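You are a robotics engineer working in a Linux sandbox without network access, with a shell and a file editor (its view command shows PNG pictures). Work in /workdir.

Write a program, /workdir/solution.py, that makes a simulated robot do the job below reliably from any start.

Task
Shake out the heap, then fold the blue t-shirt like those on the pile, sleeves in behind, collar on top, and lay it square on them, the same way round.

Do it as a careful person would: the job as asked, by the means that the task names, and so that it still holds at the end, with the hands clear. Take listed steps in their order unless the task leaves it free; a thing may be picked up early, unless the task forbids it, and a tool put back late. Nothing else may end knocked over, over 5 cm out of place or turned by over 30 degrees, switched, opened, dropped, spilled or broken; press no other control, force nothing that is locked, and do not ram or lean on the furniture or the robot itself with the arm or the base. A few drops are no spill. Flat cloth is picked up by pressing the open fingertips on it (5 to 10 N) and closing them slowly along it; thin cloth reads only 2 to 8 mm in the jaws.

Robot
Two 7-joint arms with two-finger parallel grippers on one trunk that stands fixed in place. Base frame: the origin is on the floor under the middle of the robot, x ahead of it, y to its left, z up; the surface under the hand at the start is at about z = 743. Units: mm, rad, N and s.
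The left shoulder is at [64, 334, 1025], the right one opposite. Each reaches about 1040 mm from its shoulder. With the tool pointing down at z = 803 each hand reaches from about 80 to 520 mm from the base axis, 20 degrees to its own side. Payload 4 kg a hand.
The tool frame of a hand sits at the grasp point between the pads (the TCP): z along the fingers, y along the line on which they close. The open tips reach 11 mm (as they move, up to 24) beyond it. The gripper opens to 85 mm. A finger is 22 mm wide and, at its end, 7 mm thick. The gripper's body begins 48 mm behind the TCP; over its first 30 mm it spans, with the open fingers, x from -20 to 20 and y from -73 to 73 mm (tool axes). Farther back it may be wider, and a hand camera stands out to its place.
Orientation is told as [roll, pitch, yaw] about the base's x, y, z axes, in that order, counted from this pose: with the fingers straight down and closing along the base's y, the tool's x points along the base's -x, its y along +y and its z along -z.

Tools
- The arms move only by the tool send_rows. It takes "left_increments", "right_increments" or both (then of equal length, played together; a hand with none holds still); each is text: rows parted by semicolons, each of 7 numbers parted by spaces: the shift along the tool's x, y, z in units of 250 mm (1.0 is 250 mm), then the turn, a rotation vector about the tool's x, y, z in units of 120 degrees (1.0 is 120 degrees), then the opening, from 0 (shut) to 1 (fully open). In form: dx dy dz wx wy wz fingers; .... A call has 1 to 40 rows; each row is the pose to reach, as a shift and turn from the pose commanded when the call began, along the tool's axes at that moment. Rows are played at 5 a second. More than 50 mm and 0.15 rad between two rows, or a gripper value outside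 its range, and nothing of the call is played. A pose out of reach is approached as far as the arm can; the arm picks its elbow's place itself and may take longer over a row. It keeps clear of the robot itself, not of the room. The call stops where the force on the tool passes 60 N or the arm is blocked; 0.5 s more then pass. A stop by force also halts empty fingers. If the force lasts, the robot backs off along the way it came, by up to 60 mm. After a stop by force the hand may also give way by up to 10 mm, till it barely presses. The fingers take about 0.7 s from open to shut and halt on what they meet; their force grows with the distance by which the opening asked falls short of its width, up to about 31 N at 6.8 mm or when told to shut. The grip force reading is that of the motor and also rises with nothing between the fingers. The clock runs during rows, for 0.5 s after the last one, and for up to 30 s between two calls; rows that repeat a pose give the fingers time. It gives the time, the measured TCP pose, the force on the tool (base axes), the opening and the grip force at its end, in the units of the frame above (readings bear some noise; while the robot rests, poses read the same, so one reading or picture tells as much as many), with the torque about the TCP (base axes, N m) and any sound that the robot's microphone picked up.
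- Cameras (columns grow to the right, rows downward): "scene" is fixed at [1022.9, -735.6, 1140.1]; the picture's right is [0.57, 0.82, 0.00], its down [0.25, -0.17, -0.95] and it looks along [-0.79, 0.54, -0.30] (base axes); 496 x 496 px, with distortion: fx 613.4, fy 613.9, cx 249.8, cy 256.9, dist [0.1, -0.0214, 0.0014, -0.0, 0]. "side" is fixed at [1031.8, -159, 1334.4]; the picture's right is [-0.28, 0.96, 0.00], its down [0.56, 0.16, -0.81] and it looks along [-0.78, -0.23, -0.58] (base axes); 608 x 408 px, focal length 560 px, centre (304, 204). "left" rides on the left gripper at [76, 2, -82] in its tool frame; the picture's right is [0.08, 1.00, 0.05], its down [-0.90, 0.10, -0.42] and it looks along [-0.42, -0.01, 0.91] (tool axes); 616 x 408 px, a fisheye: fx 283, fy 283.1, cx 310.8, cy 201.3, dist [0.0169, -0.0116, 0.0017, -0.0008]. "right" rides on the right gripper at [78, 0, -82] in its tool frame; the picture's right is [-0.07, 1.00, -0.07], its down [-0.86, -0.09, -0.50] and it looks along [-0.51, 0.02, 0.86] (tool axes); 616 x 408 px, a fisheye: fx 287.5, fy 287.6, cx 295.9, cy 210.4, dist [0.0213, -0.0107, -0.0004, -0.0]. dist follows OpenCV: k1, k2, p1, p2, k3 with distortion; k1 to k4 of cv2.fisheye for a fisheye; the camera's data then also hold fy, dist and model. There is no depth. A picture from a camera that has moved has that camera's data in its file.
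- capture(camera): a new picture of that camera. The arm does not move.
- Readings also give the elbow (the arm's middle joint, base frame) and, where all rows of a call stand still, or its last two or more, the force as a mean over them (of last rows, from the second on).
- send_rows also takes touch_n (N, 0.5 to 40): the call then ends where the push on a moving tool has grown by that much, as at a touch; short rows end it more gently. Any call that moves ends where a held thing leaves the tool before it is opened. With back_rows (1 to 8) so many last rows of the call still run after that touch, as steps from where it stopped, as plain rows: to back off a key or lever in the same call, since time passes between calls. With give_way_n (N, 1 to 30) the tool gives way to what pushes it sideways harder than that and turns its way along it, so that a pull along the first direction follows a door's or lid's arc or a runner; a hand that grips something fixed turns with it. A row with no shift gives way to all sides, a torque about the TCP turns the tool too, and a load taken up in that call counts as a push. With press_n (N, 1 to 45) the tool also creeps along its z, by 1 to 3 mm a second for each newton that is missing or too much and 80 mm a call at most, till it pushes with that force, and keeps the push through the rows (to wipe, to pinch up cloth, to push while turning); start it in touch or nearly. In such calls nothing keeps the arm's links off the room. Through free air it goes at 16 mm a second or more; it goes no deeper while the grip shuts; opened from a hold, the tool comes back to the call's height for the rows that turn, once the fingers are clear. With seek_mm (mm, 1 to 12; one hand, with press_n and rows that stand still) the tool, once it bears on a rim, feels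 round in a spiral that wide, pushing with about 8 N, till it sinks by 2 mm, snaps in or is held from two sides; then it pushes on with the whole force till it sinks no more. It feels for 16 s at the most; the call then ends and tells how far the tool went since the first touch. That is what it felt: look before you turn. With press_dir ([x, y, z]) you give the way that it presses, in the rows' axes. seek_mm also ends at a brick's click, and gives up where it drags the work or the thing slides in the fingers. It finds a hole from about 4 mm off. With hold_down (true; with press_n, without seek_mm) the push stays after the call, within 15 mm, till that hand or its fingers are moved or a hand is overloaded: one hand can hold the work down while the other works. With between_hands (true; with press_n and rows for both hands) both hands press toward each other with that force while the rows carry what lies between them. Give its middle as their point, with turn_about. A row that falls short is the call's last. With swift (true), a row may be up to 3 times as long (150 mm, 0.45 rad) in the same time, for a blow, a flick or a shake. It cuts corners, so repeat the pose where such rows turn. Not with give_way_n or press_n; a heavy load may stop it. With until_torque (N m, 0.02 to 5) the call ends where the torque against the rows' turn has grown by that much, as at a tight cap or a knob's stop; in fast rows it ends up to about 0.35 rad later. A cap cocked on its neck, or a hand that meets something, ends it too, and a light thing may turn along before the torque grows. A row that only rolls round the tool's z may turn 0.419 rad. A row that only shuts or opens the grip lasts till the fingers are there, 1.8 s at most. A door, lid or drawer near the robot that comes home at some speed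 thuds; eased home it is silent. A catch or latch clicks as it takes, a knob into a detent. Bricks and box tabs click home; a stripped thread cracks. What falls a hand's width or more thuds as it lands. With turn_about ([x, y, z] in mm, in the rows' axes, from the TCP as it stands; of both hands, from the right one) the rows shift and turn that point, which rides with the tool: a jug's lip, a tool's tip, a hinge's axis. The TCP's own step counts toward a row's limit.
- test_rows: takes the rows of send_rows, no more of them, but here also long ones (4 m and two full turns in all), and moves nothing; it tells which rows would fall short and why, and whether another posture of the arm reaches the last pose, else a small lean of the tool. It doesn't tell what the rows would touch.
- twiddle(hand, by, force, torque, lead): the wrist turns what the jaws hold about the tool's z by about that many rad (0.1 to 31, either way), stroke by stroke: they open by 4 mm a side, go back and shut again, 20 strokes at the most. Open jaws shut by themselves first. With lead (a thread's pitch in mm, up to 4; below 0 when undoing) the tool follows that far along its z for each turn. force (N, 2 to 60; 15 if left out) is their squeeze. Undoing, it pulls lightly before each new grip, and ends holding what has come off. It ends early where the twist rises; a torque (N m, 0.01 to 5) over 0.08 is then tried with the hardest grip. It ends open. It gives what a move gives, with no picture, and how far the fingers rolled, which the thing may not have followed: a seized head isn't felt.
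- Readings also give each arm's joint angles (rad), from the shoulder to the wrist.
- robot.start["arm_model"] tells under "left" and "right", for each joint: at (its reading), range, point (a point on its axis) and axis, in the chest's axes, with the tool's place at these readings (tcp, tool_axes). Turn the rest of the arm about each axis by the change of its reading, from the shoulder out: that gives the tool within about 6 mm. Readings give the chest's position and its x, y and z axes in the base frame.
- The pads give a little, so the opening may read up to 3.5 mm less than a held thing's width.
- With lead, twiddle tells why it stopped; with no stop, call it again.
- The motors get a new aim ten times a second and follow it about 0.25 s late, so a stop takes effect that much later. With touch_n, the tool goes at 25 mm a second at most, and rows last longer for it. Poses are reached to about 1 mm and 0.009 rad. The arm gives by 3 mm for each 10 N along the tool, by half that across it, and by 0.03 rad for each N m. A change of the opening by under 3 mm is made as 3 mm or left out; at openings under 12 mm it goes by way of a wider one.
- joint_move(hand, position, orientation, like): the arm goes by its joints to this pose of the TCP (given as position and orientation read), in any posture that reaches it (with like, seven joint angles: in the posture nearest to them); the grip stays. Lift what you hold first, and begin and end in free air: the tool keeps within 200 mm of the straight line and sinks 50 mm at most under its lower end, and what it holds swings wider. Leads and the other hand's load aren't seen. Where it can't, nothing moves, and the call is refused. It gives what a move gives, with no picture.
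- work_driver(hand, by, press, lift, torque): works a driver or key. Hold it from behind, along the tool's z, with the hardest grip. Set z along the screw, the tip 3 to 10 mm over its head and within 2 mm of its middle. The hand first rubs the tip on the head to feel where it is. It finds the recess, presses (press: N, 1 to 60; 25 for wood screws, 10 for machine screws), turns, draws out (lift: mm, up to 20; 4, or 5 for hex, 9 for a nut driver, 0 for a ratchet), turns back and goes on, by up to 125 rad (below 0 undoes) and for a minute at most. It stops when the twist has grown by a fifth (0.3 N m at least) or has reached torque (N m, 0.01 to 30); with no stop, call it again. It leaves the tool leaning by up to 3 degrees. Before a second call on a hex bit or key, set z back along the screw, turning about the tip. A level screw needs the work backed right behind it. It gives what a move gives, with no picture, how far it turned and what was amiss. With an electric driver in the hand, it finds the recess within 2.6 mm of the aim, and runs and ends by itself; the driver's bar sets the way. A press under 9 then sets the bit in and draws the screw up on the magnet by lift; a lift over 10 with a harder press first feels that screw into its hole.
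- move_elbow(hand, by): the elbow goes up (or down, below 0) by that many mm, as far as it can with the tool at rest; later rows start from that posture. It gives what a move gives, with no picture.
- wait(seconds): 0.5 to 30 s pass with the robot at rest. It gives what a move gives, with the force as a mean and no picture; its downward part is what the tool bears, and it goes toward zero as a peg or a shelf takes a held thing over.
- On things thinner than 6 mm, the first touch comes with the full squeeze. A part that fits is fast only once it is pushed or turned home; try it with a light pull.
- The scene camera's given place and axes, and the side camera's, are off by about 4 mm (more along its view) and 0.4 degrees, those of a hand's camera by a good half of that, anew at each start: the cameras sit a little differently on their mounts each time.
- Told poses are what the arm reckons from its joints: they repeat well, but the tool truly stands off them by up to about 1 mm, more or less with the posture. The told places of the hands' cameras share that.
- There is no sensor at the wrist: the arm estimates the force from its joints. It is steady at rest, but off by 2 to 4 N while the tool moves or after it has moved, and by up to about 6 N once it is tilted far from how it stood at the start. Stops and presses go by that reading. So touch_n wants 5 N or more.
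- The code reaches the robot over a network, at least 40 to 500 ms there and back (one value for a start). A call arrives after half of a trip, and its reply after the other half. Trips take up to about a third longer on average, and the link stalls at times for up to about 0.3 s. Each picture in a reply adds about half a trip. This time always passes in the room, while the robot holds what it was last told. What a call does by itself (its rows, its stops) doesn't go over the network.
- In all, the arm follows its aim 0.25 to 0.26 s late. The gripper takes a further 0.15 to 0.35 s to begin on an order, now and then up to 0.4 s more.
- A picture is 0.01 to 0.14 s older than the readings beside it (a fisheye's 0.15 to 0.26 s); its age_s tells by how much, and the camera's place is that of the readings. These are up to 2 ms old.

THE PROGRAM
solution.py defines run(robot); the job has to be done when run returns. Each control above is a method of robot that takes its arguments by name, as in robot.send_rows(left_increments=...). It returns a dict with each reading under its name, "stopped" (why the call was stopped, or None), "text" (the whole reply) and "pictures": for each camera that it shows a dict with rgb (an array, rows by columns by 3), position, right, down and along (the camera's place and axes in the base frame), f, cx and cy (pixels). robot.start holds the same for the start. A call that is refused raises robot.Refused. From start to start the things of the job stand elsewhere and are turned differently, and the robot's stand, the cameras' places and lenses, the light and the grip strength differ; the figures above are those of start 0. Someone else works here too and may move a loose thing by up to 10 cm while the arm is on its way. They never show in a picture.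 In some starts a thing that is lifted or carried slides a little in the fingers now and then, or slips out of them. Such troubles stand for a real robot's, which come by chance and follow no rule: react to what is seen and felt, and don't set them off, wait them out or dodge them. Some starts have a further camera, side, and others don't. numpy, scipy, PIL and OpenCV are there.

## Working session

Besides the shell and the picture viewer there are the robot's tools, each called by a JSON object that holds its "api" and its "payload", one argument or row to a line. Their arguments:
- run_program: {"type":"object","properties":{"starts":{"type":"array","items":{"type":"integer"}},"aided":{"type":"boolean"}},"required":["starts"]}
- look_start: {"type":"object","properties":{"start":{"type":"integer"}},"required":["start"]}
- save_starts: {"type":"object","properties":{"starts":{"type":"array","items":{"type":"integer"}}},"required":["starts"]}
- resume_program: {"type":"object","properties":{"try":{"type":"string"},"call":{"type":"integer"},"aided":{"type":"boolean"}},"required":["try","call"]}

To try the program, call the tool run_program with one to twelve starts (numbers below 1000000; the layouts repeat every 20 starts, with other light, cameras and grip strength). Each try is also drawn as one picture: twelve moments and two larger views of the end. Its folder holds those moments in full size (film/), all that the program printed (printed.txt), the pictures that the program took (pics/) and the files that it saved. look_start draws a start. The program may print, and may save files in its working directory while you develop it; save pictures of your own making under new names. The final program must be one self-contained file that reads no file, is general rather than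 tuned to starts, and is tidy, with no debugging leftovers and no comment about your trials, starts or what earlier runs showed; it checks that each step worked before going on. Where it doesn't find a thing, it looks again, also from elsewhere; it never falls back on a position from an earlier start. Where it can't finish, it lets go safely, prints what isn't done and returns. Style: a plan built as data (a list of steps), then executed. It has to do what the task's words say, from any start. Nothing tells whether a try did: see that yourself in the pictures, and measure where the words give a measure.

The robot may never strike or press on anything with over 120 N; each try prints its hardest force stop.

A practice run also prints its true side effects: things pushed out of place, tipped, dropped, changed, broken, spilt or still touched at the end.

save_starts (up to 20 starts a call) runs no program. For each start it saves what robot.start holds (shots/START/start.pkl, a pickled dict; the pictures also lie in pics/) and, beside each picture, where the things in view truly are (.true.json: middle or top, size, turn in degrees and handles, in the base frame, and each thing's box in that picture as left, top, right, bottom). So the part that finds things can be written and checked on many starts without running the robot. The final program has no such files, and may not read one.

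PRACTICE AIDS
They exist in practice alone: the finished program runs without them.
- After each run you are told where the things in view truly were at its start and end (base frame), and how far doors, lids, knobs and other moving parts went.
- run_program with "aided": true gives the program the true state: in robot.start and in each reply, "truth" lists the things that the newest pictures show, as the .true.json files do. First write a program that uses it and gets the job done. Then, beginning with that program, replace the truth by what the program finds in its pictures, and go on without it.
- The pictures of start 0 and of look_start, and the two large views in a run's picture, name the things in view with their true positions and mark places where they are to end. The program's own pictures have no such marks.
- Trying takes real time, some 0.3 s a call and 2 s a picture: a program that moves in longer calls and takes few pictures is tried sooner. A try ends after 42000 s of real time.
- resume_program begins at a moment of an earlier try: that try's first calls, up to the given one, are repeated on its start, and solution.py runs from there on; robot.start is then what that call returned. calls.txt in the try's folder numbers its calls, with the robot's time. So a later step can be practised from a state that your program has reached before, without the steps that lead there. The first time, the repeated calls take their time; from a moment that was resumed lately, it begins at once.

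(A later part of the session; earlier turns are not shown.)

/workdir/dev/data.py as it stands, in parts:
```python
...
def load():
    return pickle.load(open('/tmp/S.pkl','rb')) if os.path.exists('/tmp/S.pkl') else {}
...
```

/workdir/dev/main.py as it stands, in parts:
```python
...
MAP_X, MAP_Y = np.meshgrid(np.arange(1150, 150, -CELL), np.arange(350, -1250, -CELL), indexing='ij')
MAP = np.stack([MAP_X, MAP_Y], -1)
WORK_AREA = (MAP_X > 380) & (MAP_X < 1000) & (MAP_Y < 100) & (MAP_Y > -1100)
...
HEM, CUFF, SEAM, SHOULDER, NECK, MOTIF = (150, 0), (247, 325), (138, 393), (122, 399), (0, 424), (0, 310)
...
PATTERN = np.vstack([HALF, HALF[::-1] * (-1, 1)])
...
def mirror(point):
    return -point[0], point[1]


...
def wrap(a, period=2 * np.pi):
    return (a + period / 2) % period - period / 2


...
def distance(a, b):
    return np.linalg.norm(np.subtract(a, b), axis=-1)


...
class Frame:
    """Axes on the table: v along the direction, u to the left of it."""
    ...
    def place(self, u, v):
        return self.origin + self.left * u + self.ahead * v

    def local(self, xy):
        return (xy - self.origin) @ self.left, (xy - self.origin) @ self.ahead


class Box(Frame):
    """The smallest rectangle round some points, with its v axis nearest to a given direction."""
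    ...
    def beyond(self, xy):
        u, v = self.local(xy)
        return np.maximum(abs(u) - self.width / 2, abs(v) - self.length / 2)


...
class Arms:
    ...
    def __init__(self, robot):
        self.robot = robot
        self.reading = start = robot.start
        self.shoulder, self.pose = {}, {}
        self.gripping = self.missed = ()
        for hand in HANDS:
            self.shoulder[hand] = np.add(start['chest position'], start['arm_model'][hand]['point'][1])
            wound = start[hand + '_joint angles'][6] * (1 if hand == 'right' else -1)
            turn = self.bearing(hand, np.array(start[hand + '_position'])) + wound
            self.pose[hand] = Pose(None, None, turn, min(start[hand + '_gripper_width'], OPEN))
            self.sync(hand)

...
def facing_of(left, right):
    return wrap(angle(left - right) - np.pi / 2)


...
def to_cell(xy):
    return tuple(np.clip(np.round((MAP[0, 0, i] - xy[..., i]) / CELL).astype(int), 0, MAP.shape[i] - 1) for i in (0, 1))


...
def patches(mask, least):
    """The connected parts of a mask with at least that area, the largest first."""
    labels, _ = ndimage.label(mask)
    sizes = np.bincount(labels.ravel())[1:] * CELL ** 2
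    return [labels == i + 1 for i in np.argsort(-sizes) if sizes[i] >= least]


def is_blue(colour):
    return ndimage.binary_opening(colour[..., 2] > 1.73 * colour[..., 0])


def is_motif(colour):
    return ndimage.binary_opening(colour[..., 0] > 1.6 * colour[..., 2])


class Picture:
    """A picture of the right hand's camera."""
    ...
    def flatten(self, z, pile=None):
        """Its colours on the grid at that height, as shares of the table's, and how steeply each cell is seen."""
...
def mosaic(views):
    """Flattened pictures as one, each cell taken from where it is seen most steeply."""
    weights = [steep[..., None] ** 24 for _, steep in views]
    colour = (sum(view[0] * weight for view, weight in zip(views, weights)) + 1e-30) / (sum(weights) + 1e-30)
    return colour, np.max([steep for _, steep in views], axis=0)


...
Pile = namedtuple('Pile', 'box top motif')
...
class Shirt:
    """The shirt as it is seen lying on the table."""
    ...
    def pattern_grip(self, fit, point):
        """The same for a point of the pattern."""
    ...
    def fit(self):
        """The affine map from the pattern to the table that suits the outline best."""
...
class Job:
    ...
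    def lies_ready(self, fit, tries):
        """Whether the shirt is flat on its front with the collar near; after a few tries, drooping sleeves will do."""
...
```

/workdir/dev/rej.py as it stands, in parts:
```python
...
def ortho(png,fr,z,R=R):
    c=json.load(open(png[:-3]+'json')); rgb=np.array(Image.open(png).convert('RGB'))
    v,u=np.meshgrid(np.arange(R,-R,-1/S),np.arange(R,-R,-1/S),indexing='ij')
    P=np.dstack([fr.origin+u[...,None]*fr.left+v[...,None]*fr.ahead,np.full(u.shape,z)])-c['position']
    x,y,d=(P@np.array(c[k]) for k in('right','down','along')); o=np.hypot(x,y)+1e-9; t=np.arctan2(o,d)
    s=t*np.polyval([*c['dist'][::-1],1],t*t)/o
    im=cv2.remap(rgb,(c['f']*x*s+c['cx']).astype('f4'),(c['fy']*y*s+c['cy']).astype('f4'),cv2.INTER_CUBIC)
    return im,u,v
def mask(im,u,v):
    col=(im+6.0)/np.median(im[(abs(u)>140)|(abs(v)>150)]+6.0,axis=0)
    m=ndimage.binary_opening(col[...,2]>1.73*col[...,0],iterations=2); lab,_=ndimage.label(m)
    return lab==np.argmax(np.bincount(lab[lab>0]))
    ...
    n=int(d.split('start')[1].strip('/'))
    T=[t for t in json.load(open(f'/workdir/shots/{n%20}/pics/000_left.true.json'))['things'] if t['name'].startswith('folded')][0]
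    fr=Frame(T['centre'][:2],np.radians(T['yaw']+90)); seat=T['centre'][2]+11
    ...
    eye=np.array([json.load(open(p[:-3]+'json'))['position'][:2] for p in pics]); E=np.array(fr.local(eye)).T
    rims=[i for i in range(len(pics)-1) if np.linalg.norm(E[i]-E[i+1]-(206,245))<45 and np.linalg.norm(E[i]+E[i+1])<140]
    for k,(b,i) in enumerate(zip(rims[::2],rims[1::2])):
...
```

View /workdir/dev/o.png

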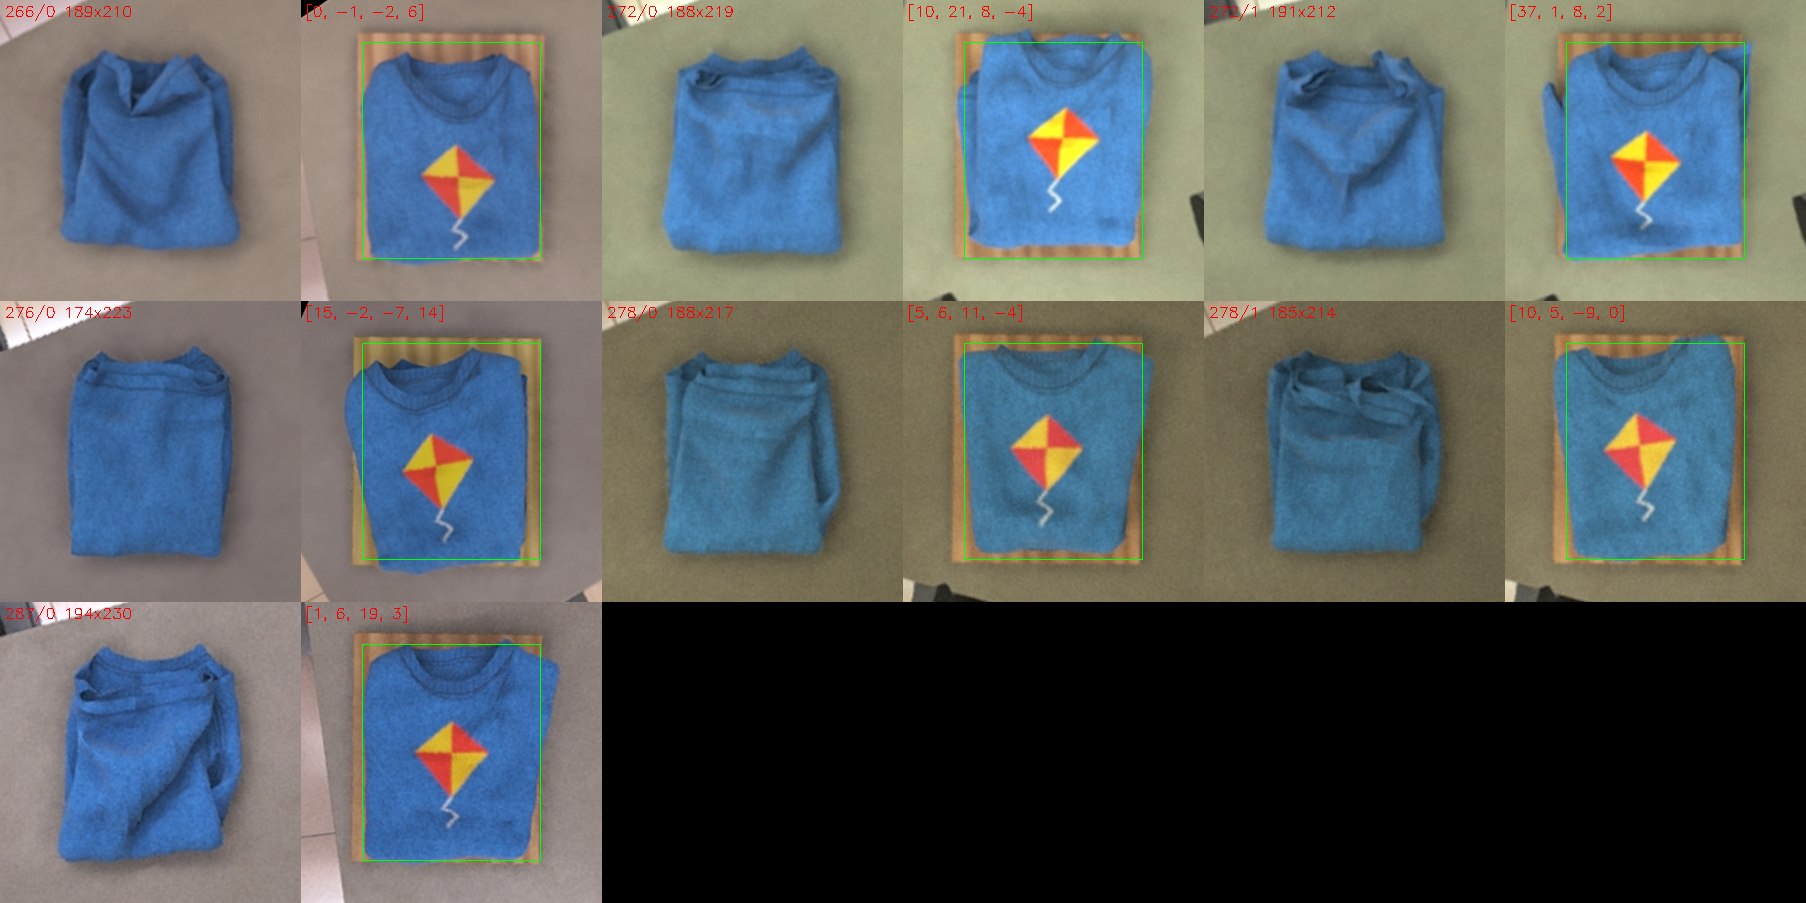

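```bash
cd /workdir && sed -i 's/-(206,245))<45 and np.linalg.norm(E\[i\]+E\[i+1\])<140/-(206,230))<75 and np.linalg.norm(E[i]+E[i+1])<200/' dev/rej.py && python3 dev/rej.py all runs/046_start270 runs/047_start290; python3 - <<'E'
import glob,json,numpy as np
from PIL import Image
p=sorted(glob.glob('/workdir/runs/047_start290/pics/*_right.png'),key=lambda p:int(p.split('/')[-1].split('_')[0]))[-4:]
a=np.array(Image.open('/workdir/dev/o.png')); b=np.hstack([np.array(Image.open(x).convert('RGB').resize((600,398))) for x in p[:3]])
Image.fromarray(np.vstack([a,np.pad(b,((0,0),(0,a.shape[1]-b.shape[1]),(0,0)))])).save('/workdir/dev/o.png')
E
```

```text
270 0 289_ REJ bare [1, -1, -9, -5] final [15, 16, -1, 2]
290 0 339_ REJ bare [-5, -5, -3, -1] final [-3, 5, 11, 1]
290 1 612_ REJ bare [-6, -5, -2, -1] final [-5, -3, 22, 4]
290 2 1320 REJ bare [-6, -5, -1, -1] final [-2, 3, 16, 7]
```

View /workdir/dev/o.png

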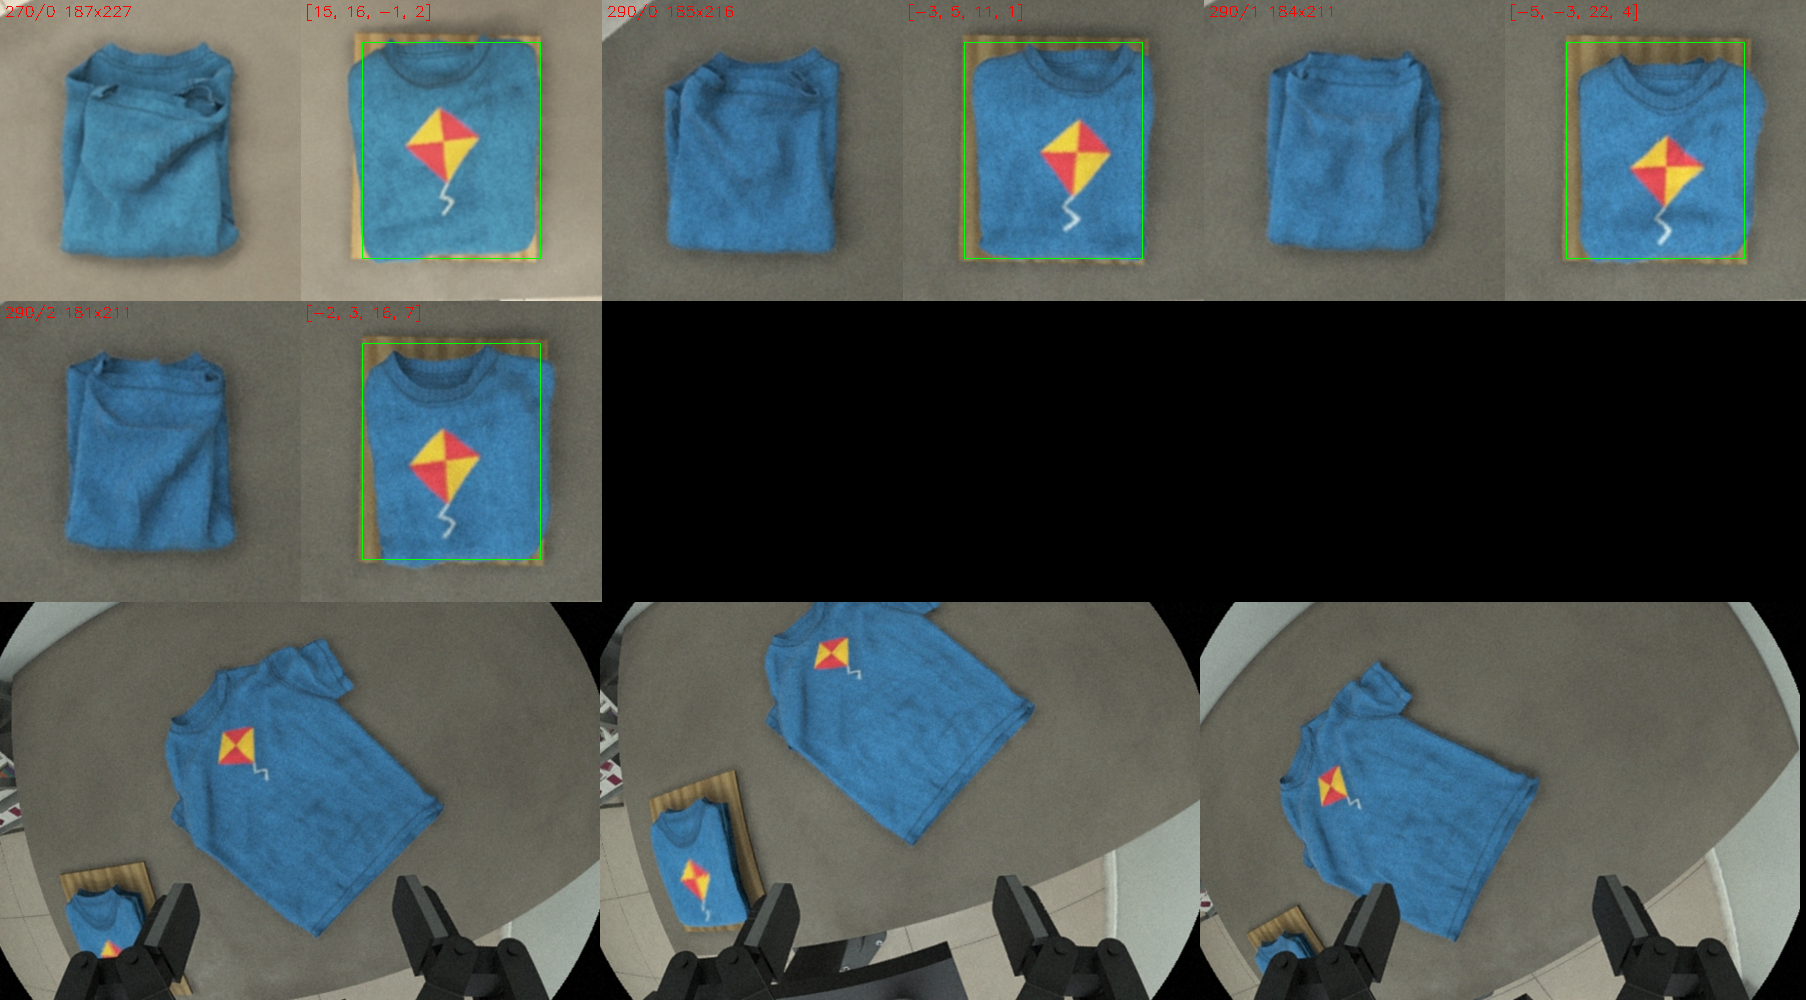

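```bash
cd /workdir && cat > dev/rs.py <<'E'
"""rs.py run dir [first last]: replays the surveys of an unaided run from its pictures"""
import sys,glob,json,numpy as np,cv2
from PIL import Image
sys.path.insert(0,'/workdir/dev')
import main; from main import *
main.note=lambda *a:None
d=sys.argv[1]; lo,hi=map(int,sys.argv[2:4]); n=int(d.split('start')[1].strip('/'))
T=[t for t in json.load(open(f'/workdir/shots/{n%20}/pics/000_left.true.json'))['things'] if t['name'].startswith('folded')][0]
fr=Frame(T['centre'][:2],np.radians(T['yaw']+90)); table=T['centre'][2]-38
pile=Pile(Box(np.array([fr.place(a*89,b*108) for a in(1,-1) for b in (1,-1)]),fr.direction),T['centre'][2]+3,None)
pics=sorted(glob.glob(d+'/pics/*_right.png'),key=lambda p:int(p.split('/')[-1].split('_')[0]))
groups=[];last=-9
for p in pics:
    k=int(p.split('/')[-1].split('_')[0])
    if k-last>3: groups.append([])
    last=k; groups[-1].append((k,p))
tiles=[]
for g in groups:
    if not lo<=g[0][0]<=hi: continue
    C=[dict(json.load(open(p[:-3]+'json')),rgb=np.array(Image.open(p).convert('RGB'))) for k,p in g]
    if distance(C[0]['position'][:2],fr.origin)<90: C=C[2:]
    if not C: continue
    V=[]
    for c in C:
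        P=Picture.__new__(Picture); P.camera={k:np.array(v) if isinstance(v,list) else v for k,v in c.items()}; P.eye=np.array(c['position']); P.behind_fingers=lambda r:np.zeros(MAP_X.shape,bool)
        V.append(P.flatten(table+6,pile))
    col,st=mosaic(V); f=patches(ndimage.binary_fill_holes(is_blue(col)|ndimage.binary_dilation(is_motif(col)&(pile.box.beyond(MAP)>47)&WORK_AREA,iterations=2))&(MAP_X>280),3000)
    if not f: continue
    s=Shirt(f[0],col); fit=s.fit(); J=Job.__new__(Job); J.shirt=s; info=[]; main.note=lambda *a:info.extend(a); J.count=0; ok=J.lies_ready(fit,4)
    im=np.ascontiguousarray(np.clip(col*90,0,255).astype('u1'))
    cv2.polylines(im,[np.array(to_cell(np.column_stack([PATTERN,np.ones(16)])@fit.matrix)).T[:,::-1].astype('i4')],True,(255,255,0),1)
    for pt in (SHOULDER,mirror(SHOULDER)):
        try: cv2.circle(im,tuple(int(x) for x in to_cell(s.pattern_grip(fit,pt)[0])[::-1]),3,(255,0,0),-1)
        except Setback: pass
    im=np.ascontiguousarray(im[90:430,260:620]); t=f'{g[0][0]} m{fit.misfit:.1f} a{s.openness:.2f} {int(ok)}'; cv2.putText(im,t,(4,16),0,0.5,(255,255,255),1); tiles.append(im); print(t,np.round(info[5:]))
while len(tiles)%5: tiles.append(tiles[0]*0)
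Image.fromarray(np.vstack([np.hstack(tiles[i:i+5]) for i in range(0,len(tiles),5)])).save('/workdir/dev/o.png')
E
python3 dev/rs.py runs/047_start274 30 590
```

```text
47 m22.3 a0.29 0 [109.  19.   0.  59.  56.]
67 m22.2 a0.33 0 [-99. -10.   0.   0.  94.]
86 m21.6 a0.30 0 [-94.   5.   0.   0.  97.]
114 m19.9 a0.46 0 [109.  21.   0.  93.  95.]
140 m14.3 a0.70 0 [ 41.   6.   0. 142. 143.]
165 m11.4 a0.77 0 [132.  15.   0. 147. 149.]
196 m4.5 a0.92 0 [134.  -9. 146. 150. 184.]
225 m4.3 a0.91 0 [131.   2. 148. 149. 188.]
251 m4.1 a0.92 0 [-153.   -0.  149.  153.  183.]
276 m9.2 a0.82 0 [ 27.  -2.   0. 147. 174.]
288 m10.6 a0.79 0 [ 32. -20.   0. 138. 157.]
308 m8.9 a0.79 0 [-154.    0.   68.  147.  139.]
330 m11.4 a0.78 0 [ 38.  31.   0. 132. 170.]
345 m7.9 a0.81 0 [ 43.  -2. 137. 144. 157.]
359 m7.5 a0.86 0 [ 35. -15. 140. 146. 142.]
381 m8.4 a0.87 0 [ 34.  -9. 130. 149. 170.]
404 m8.8 a0.79 0 [-153.    1.    0.  144.  172.]
426 m10.9 a0.79 0 [ 35. -13.   0. 139. 163.]
438 m8.9 a0.83 0 [ 37. -13. 120. 141. 161.]
464 m9.8 a0.77 0 [-152.    4.    0.  144.  172.]
487 m12.6 a0.74 0 [-151.  -14.    0.  135.  155.]
513 m13.5 a0.75 0 [-138.  -17.    0.  131.  186.]
535 m11.3 a0.79 0 [ 27. -36.   0. 130. 128.]
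547 m7.8 a0.87 0 [ 32.  -2. 141. 144. 187.]
565 m7.1 a0.88 0 [ 28.   9. 147. 143. 184.]
584 m6.1 a0.90 0 [ 28.  -3. 143. 151. 206.]
```

View /workdir/dev/o.png

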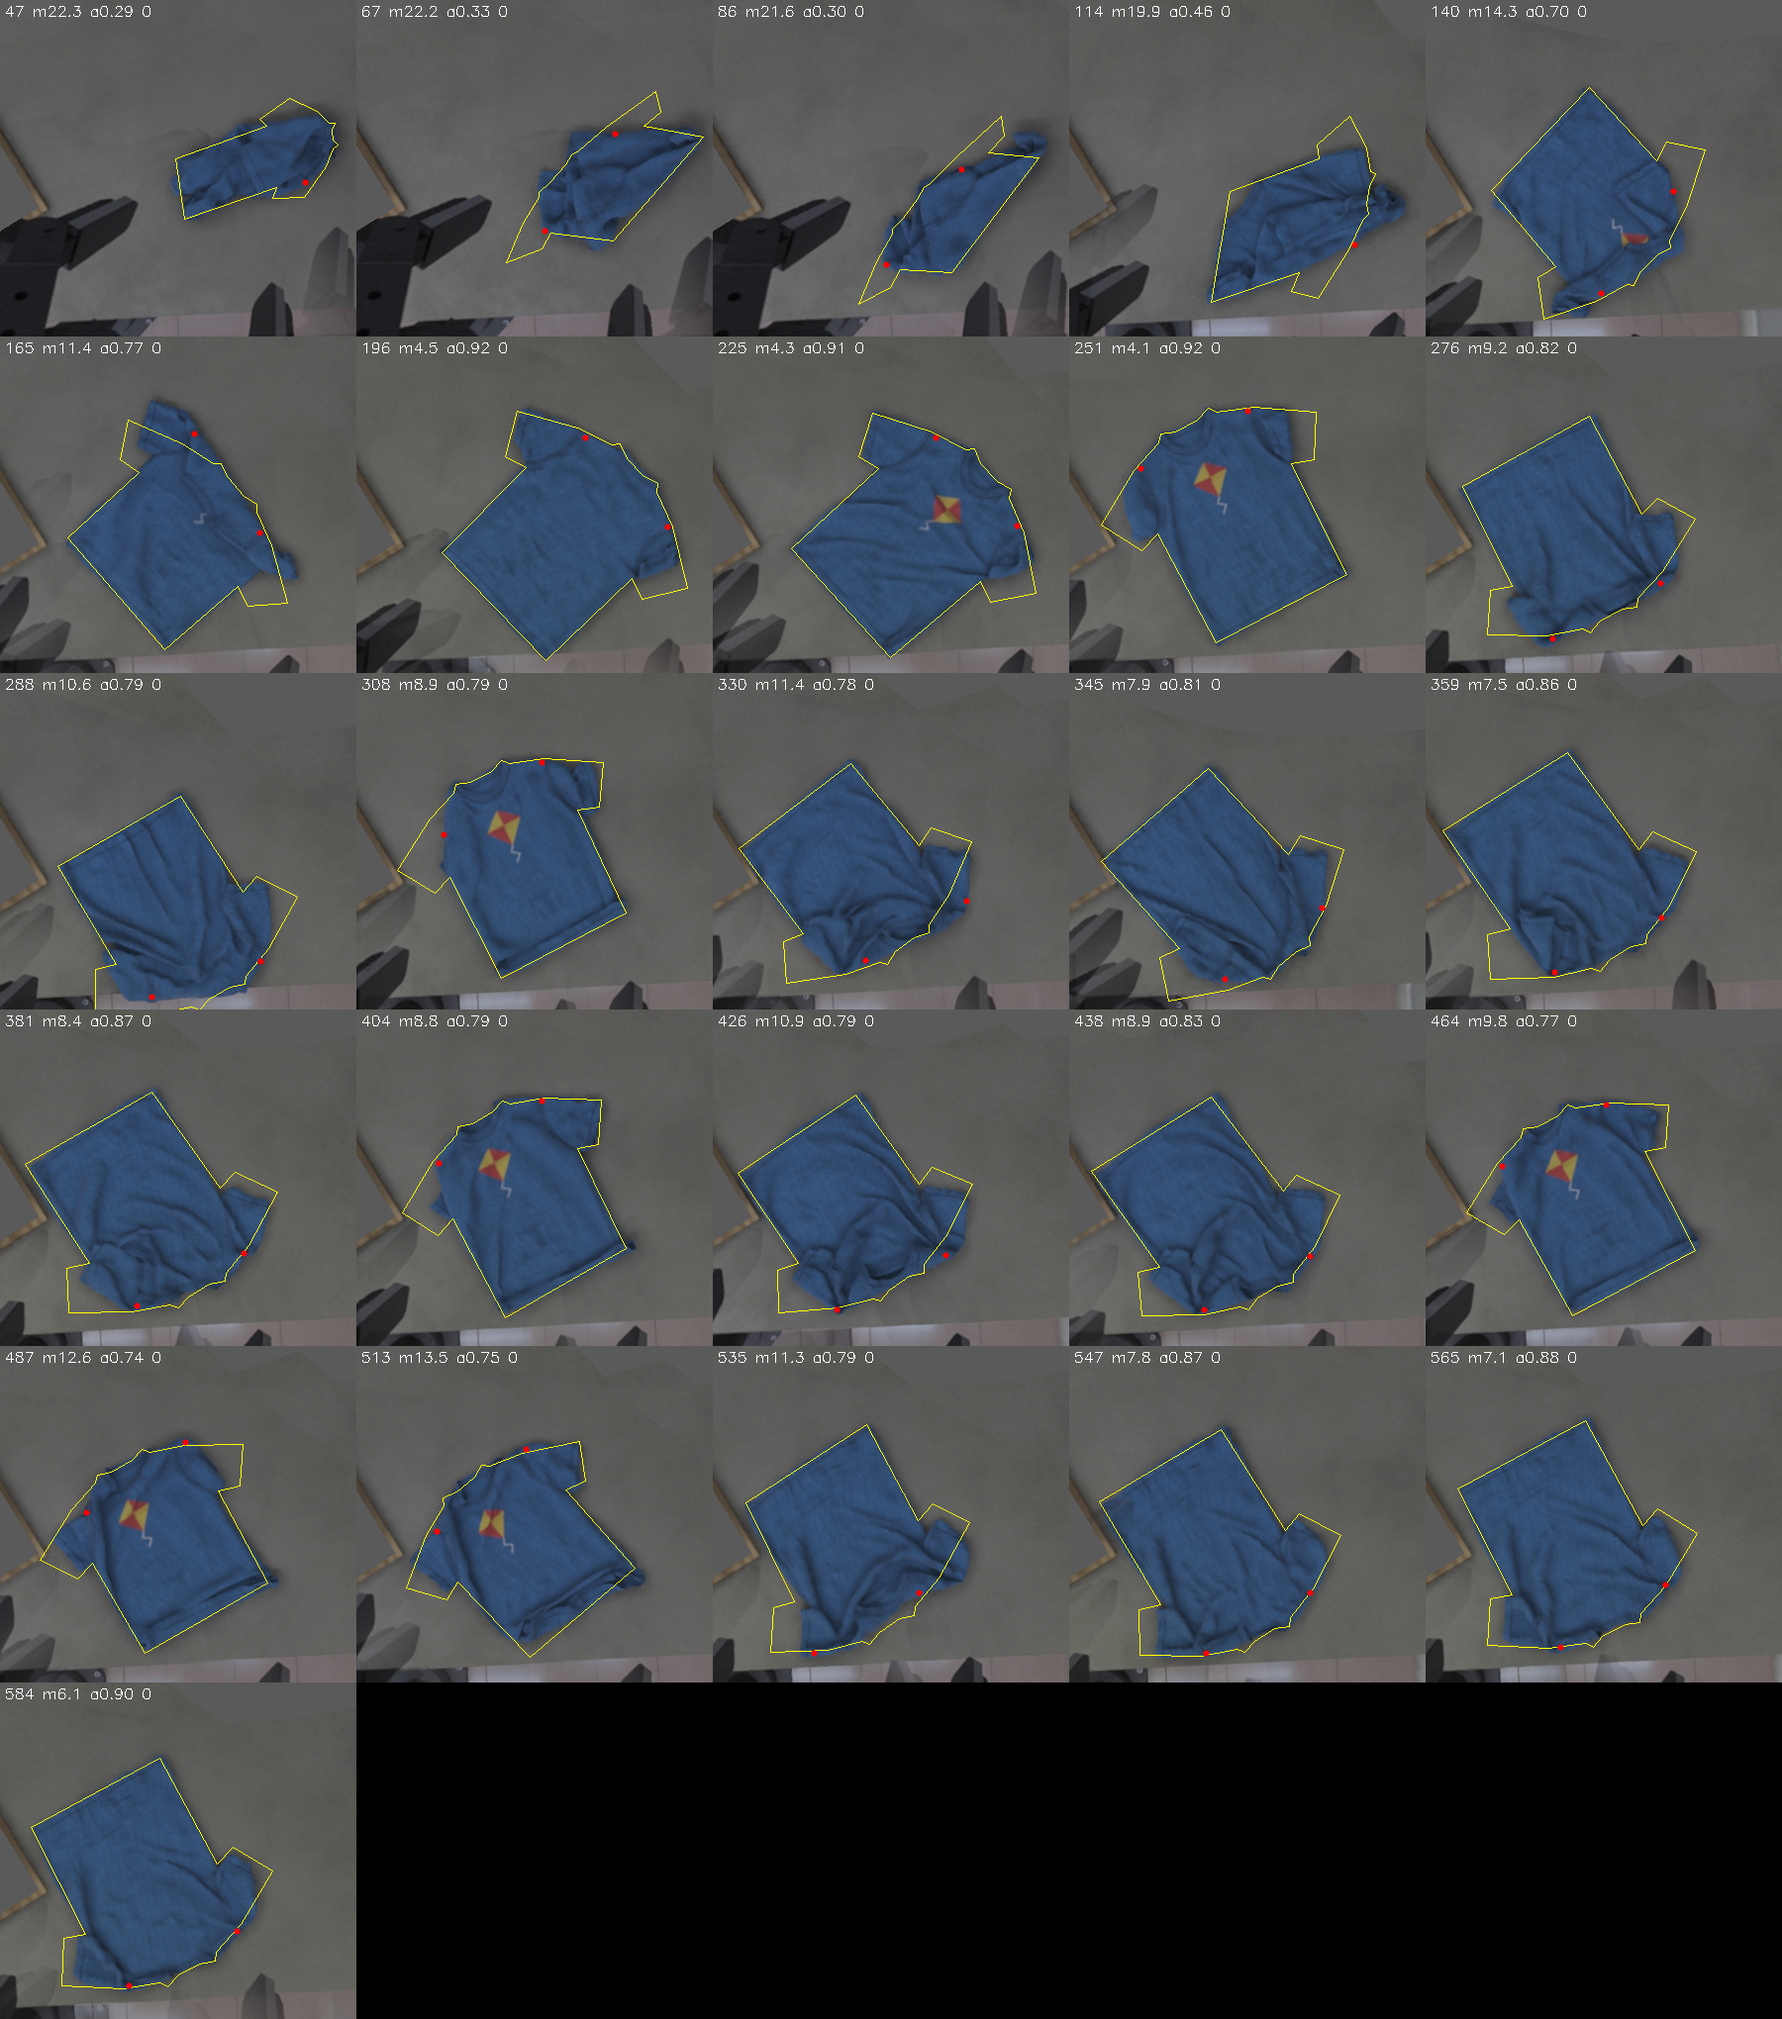

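```bash
cd /workdir && cat > dev/reg.py <<'E'
import sys,glob,json,pickle,numpy as np,cv2
src=open('/workdir/dev/rej.py').read().split('tiles=[]')[0]; exec(src)
from main import facing_of,wrap
D=[]
for d in sys.argv[1:]:
    n=int(d.split('start')[1].strip('/'))
    T=[t for t in json.load(open(f'/workdir/shots/{n%20}/pics/000_left.true.json'))['things'] if t['name'].startswith('folded')][0]
    fr=Frame(T['centre'][:2],np.radians(T['yaw']+90)); seat=T['centre'][2]+11
    pics=sorted(glob.glob(d+'/pics/*_right.png'),key=lambda p:int(p.split('/')[-1].split('_')[0]))
    eye=np.array([json.load(open(p[:-3]+'json'))['position'][:2] for p in pics]); E=np.array(fr.local(eye)).T
    rims=[i for i in range(len(pics)-1) if np.linalg.norm(E[i]-E[i+1]-(206,230))<75 and np.linalg.norm(E[i]+E[i+1])<200]
    for k,(b,i) in enumerate(zip(rims[::2],rims[1::2])):
        X=[]
        for j in (b,i):
            ext=[]
            for side,p in zip((1,-1),pics[j:j+2]):
                im,u,v=ortho(p,fr,seat); m=mask(im,u,v)
                ext+=[(side*u[m]).max()-94.5,(side*v[m]).max()-114.5]
            X.append(np.array(ext))
        oh=X[1]-X[0]
        M=[]
        for j,z in ((b,-8),(i,20)):
            im,u,v=ortho(pics[j-2],fr,seat+z); f=im.astype(float); m=ndimage.binary_opening((f[...,0]>1.6*f[...,2]+10)&(abs(u)<70)&(abs(v)<85)); M.append(np.array([u[m].mean(),v[m].mean()]))
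        f0=Frame(eye[b-3],0.5); im,u,v=ortho(pics[b-3],f0,seat-35,230); m=mask(im,u,v)
        P=f0.origin+u[m][:,None]*f0.left+v[m][:,None]*f0.ahead; bx=Box(P,0.5); u,v=bx.local(P)
        ends=[bx.place(a,v[abs(u-a)<8].max()) for a in (50,-50)]; fold=Frame(np.mean(ends,0),facing_of(*ends)); u,v=fold.local(P)
        H=np.array([[u[abs(v-s)<12].max(),u[abs(v-s)<12].min()] for s in (-30,-100,-170)]); mid=H[0].mean(); H-=mid
        D.append([n,*oh,*(M[1]-M[0]),H[0,0],*H[1],*H[2],np.degrees(wrap(fold.direction-bx.direction)),np.degrees(fr.direction),bx.width,bx.length])
        print(d[5:8],np.round(D[-1]).astype(int).tolist())
pickle.dump(np.array(D),open('/workdir/dev/reg.pkl','wb'))
E
echo 'n L far R near mu mv h0 midL midR topL topR skew pdir W Len'; python3 dev/reg.py runs/044* runs/045* runs/046* runs/047*
```

```text
n L far R near mu mv h0 midL midR topL topR skew pdir W Len
044 [222, 9, 0, -2, 5, 8, -11, 92, 91, -86, 85, -82, 0, 12, 184, 197]
044 [223, 0, 2, 5, 0, 3, 16, 87, 83, -87, 86, -84, 0, 36, 175, 209]
044 [226, 26, 14, 23, 1, -9, 21, 96, 104, -105, 107, -106, -1, -13, 213, 221]
044 [228, 3, 13, 12, -1, -2, 19, 96, 85, -102, 78, -97, -3, 14, 195, 223]
044 [230, 0, -1, 7, 14, -4, 3, 90, 86, -85, 87, -79, 0, -7, 179, 215]
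044 [232, 10, 15, 3, -1, 6, 23, 82, 78, -91, 79, -96, -1, 14, 176, 218]
044 [235, 15, 13, 11, 1, -4, 16, 88, 91, -97, 90, -90, 1, 16, 188, 216]
044 [237, 32, 15, 3, 0, 10, 18, 98, 96, -97, 99, -94, 1, -4, 197, 221]
044 [239, 6, 0, 1, 9, -2, -7, 84, 82, -85, 87, -78, 1, 2, 170, 205]
044 [247, 2, 0, 23, 13, -19, -6, 92, 94, -95, 92, -91, 2, -1, 190, 211]
045 [240, 11, 11, 5, 2, 3, 12, 95, 89, -95, 82, -97, -1, -21, 190, 211]
045 [241, 7, 7, 2, 0, 3, 9, 91, 88, -91, 82, -94, -1, 30, 182, 217]
045 [242, 6, 14, 0, 4, 11, 17, 86, 83, -90, 82, -88, -1, 12, 174, 229]
045 [243, -1, 6, 4, 5, 2, 13, 89, 81, -93, 74, -98, -3, 36, 179, 222]
045 [246, 0, 1, 10, 16, -9, 2, 88, 79, -94, 66, -93, -4, -13, 176, 221]
045 [249, 3, 19, 18, 11, -14, 43, 98, 91, -103, 80, -104, -1, 5, 202, 230]
045 [251, -1, 0, 11, 5, -7, 0, 93, 87, -94, 86, -92, -1, -7, 186, 215]
045 [253, 10, 6, 11, -1, -3, 11, 99, 96, -99, 90, -93, -2, 7, 200, 215]
045 [254, 7, 4, -1, 9, 10, 5, 91, 90, -87, 89, -87, 2, 32, 182, 219]
045 [256, 13, 0, 0, 4, 9, 1, 83, 83, -96, 77, -86, 0, -26, 179, 204]
046 [261, 0, 6, 2, 3, -14, 5, 80, 78, -88, 75, -94, -1, 30, 170, 213]
046 [262, 1, 1, 0, 6, -1, 11, 90, 81, -96, 68, -98, -4, 12, 180, 221]
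046 [263, 6, 2, 1, 10, -7, 6, 86, 82, -89, 74, -91, -2, 36, 174, 222]
046 [264, 9, 4, 0, 15, 8, 14, 90, 88, -86, 91, -84, 2, -4, 181, 232]
046 [265, 0, 0, -1, -1, -9, 5, 89, 83, -88, 78, -85, 1, 28, 178, 209]
046 [266, 1, 0, 2, 10, -8, -10, 94, 98, -84, 96, -78, 2, -13, 189, 210]
046 [268, 10, 1, 4, 0, 2, 2, 93, 84, -93, 77, -96, -1, 14, 185, 215]
046 [269, 1, 6, 11, 2, -9, 8, 92, 84, -98, 78, -98, -3, 5, 185, 219]
046 [270, 14, 17, 9, 10, 5, 29, 93, 93, -83, 87, -87, 0, -7, 187, 227]
046 [271, 7, 0, 0, 4, 6, 5, 90, 89, -82, 88, -79, 0, -7, 181, 213]
047 [272, 6, 22, 17, 0, -15, 30, 94, 86, -93, 81, -92, 0, 14, 189, 218]
047 [272, 33, 1, 17, 6, 5, 5, 95, 86, -96, 80, -99, -1, 14, 191, 212]
047 [272, 15, 4, 5, 10, -5, 7, 93, 89, -86, 87, -83, 0, 14, 185, 220]
047 [273, 10, 3, 5, 3, 4, 4, 88, 85, -84, 84, -81, 1, 7, 177, 216]
047 [274, 0, 2, 7, 0, -5, 15, 83, 79, -87, 78, -84, -2, 32, 167, 211]
047 [275, -1, 5, 10, -1, -7, 16, 89, 80, -93, 73, -94, -2, 16, 181, 216]
047 [276, 14, 3, 0, 13, 10, 7, 81, 84, -90, 81, -88, 0, -26, 174, 222]
047 [276, 1, 0, 0, 6, 1, -1, 90, 84, -103, 82, -94, -1, -26, 192, 210]
047 [277, 0, 2, 1, 4, -4, 8, 86, 78, -88, 75, -91, -3, -4, 171, 219]
047 [278, 3, 9, 21, -1, 2, 22, 88, 85, -98, 86, -89, 0, 18, 189, 216]
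047 [278, 9, 9, 0, 4, 11, 24, 84, 85, -96, 86, -93, 1, 18, 185, 214]
047 [278, 10, 14, 6, 3, 11, 15, 92, 86, -97, 84, -94, -3, 18, 188, 219]
047 [279, 0, 0, 4, 7, -11, 8, 89, 81, -92, 75, -89, -1, 2, 185, 211]
047 [280, 0, 0, 4, 13, 5, 2, 93, 89, -84, 90, -76, -1, -21, 186, 218]
047 [286, 0, 1, 0, 2, 2, 1, 87, 90, -82, 91, -75, 2, -13, 176, 215]
047 [287, -1, 10, 27, 7, -4, 17, 91, 76, -114, 64, -114, -7, -1, 194, 231]
047 [287, 7, 1, 6, 6, 0, 6, 94, 85, -97, 77, -96, -3, -1, 188, 221]
047 [290, 0, 9, 16, 4, -24, 18, 89, 91, -89, 93, -90, 1, -7, 185, 217]
047 [290, 1, 0, 26, 7, -9, 4, 89, 91, -93, 90, -90, 1, -7, 184, 210]
047 [290, 3, 6, 19, 12, 9, 11, 90, 88, -82, 91, -76, 1, -7, 181, 210]
```

```bash
cd /workdir && python3 - <<'E'
import pickle,numpy as np
D=pickle.load(open('dev/reg.pkl','rb')); n,L,far,R,near,mu,mv,h0,mL,mR,tL,tR,skew,pdir,W,Len=D.T
def reg(y,**X):
    A=np.column_stack([*X.values(),np.ones(len(y))]); c=np.linalg.lstsq(A,y,rcond=None)[0]; r=y-A@c; se=np.sqrt(np.diag(np.linalg.inv(A.T@A)))*r.std()
    print({k:f'{a:.2f}±{b:.2f}' for k,a,b in zip([*X,'1'],c,se)},y.mean().round(1),y.std().round(1),r.std().round(1))
y=(L-R)/2; mid=(mL+mR)/2; top=(tL+tR)/2
reg(y,mid=mid);reg(y,top=top);reg(y,top=top,skew=skew);reg(y,top=top,pdir=pdir)
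reg(mu,top=top,skew=skew)
reg(L+R,W=W-184);reg(L+R,t=tL-tR-172);reg(np.maximum(L,R),W=W-184)
reg(L,tL=tL-84,tR=tR+90);reg(R,tL=tL-84,tR=tR+90)
reg(mv,Len=Len-216,pdir=pdir);reg(near,Len=Len-216,pdir=pdir);reg(far,Len=Len-216,pdir=pdir)
for a,b in ((160,178),(178,184),(184,189),(189,220)):
    s=(W>=a)&(W<b); print(a,b,s.sum(),(np.maximum(L,R)[s]<=13).mean().round(2),np.maximum(L,R)[s].mean().round(1))
s=n>=240; print(mv[s].mean(),mv[s].std(),far[s].mean(),near[s].mean())
E
```

```text
{'mid': '0.33±0.17', '1': '0.42±0.88'} -0.5 5.4 5.2
{'top': '0.17±0.11', '1': '0.09±0.84'} -0.5 5.4 5.3
{'top': '0.08±0.19', 'skew': '0.43±0.72', '1': '0.08±0.84'} -0.5 5.4 5.3
{'top': '0.19±0.11', 'pdir': '0.02±0.05', '1': '0.03±0.85'} -0.5 5.4 5.3
{'top': '0.49±0.30', 'skew': '-1.23±1.12', '1': '-0.36±1.30'} -1.2 8.4 8.2
{'W': '0.84±0.13', '1': '13.78±1.17'} 13.7 11.1 8.3
{'t': '0.86±0.13', '1': '12.42±1.14'} 13.7 11.1 7.9
{'W': '0.52±0.11', '1': '11.16±0.91'} 11.1 7.9 6.5
{'tL': '0.50±0.12', 'tR': '-0.36±0.13', '1': '6.63±0.94'} 6.3 7.7 6.6
{'tL': '0.33±0.12', 'tR': '-0.54±0.13', '1': '7.48±0.94'} 7.3 7.8 6.6
{'Len': '0.89±0.17', 'pdir': '0.13±0.07', '1': '8.91±1.18'} 10.1 10.2 7.9
{'Len': '0.15±0.09', 'pdir': '-0.12±0.04', '1': '5.75±0.62'} 5.2 4.7 4.2
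{'Len': '0.45±0.10', 'pdir': '0.05±0.04', '1': '5.08±0.74'} 5.6 5.9 5.0
160 178 12 0.92 6.5
178 184 12 0.83 9.2
184 189 14 0.71 9.7
189 220 12 0.33 19.2
9.833790627725305 9.815909944003424 5.085625324338413 5.708354955890056
```

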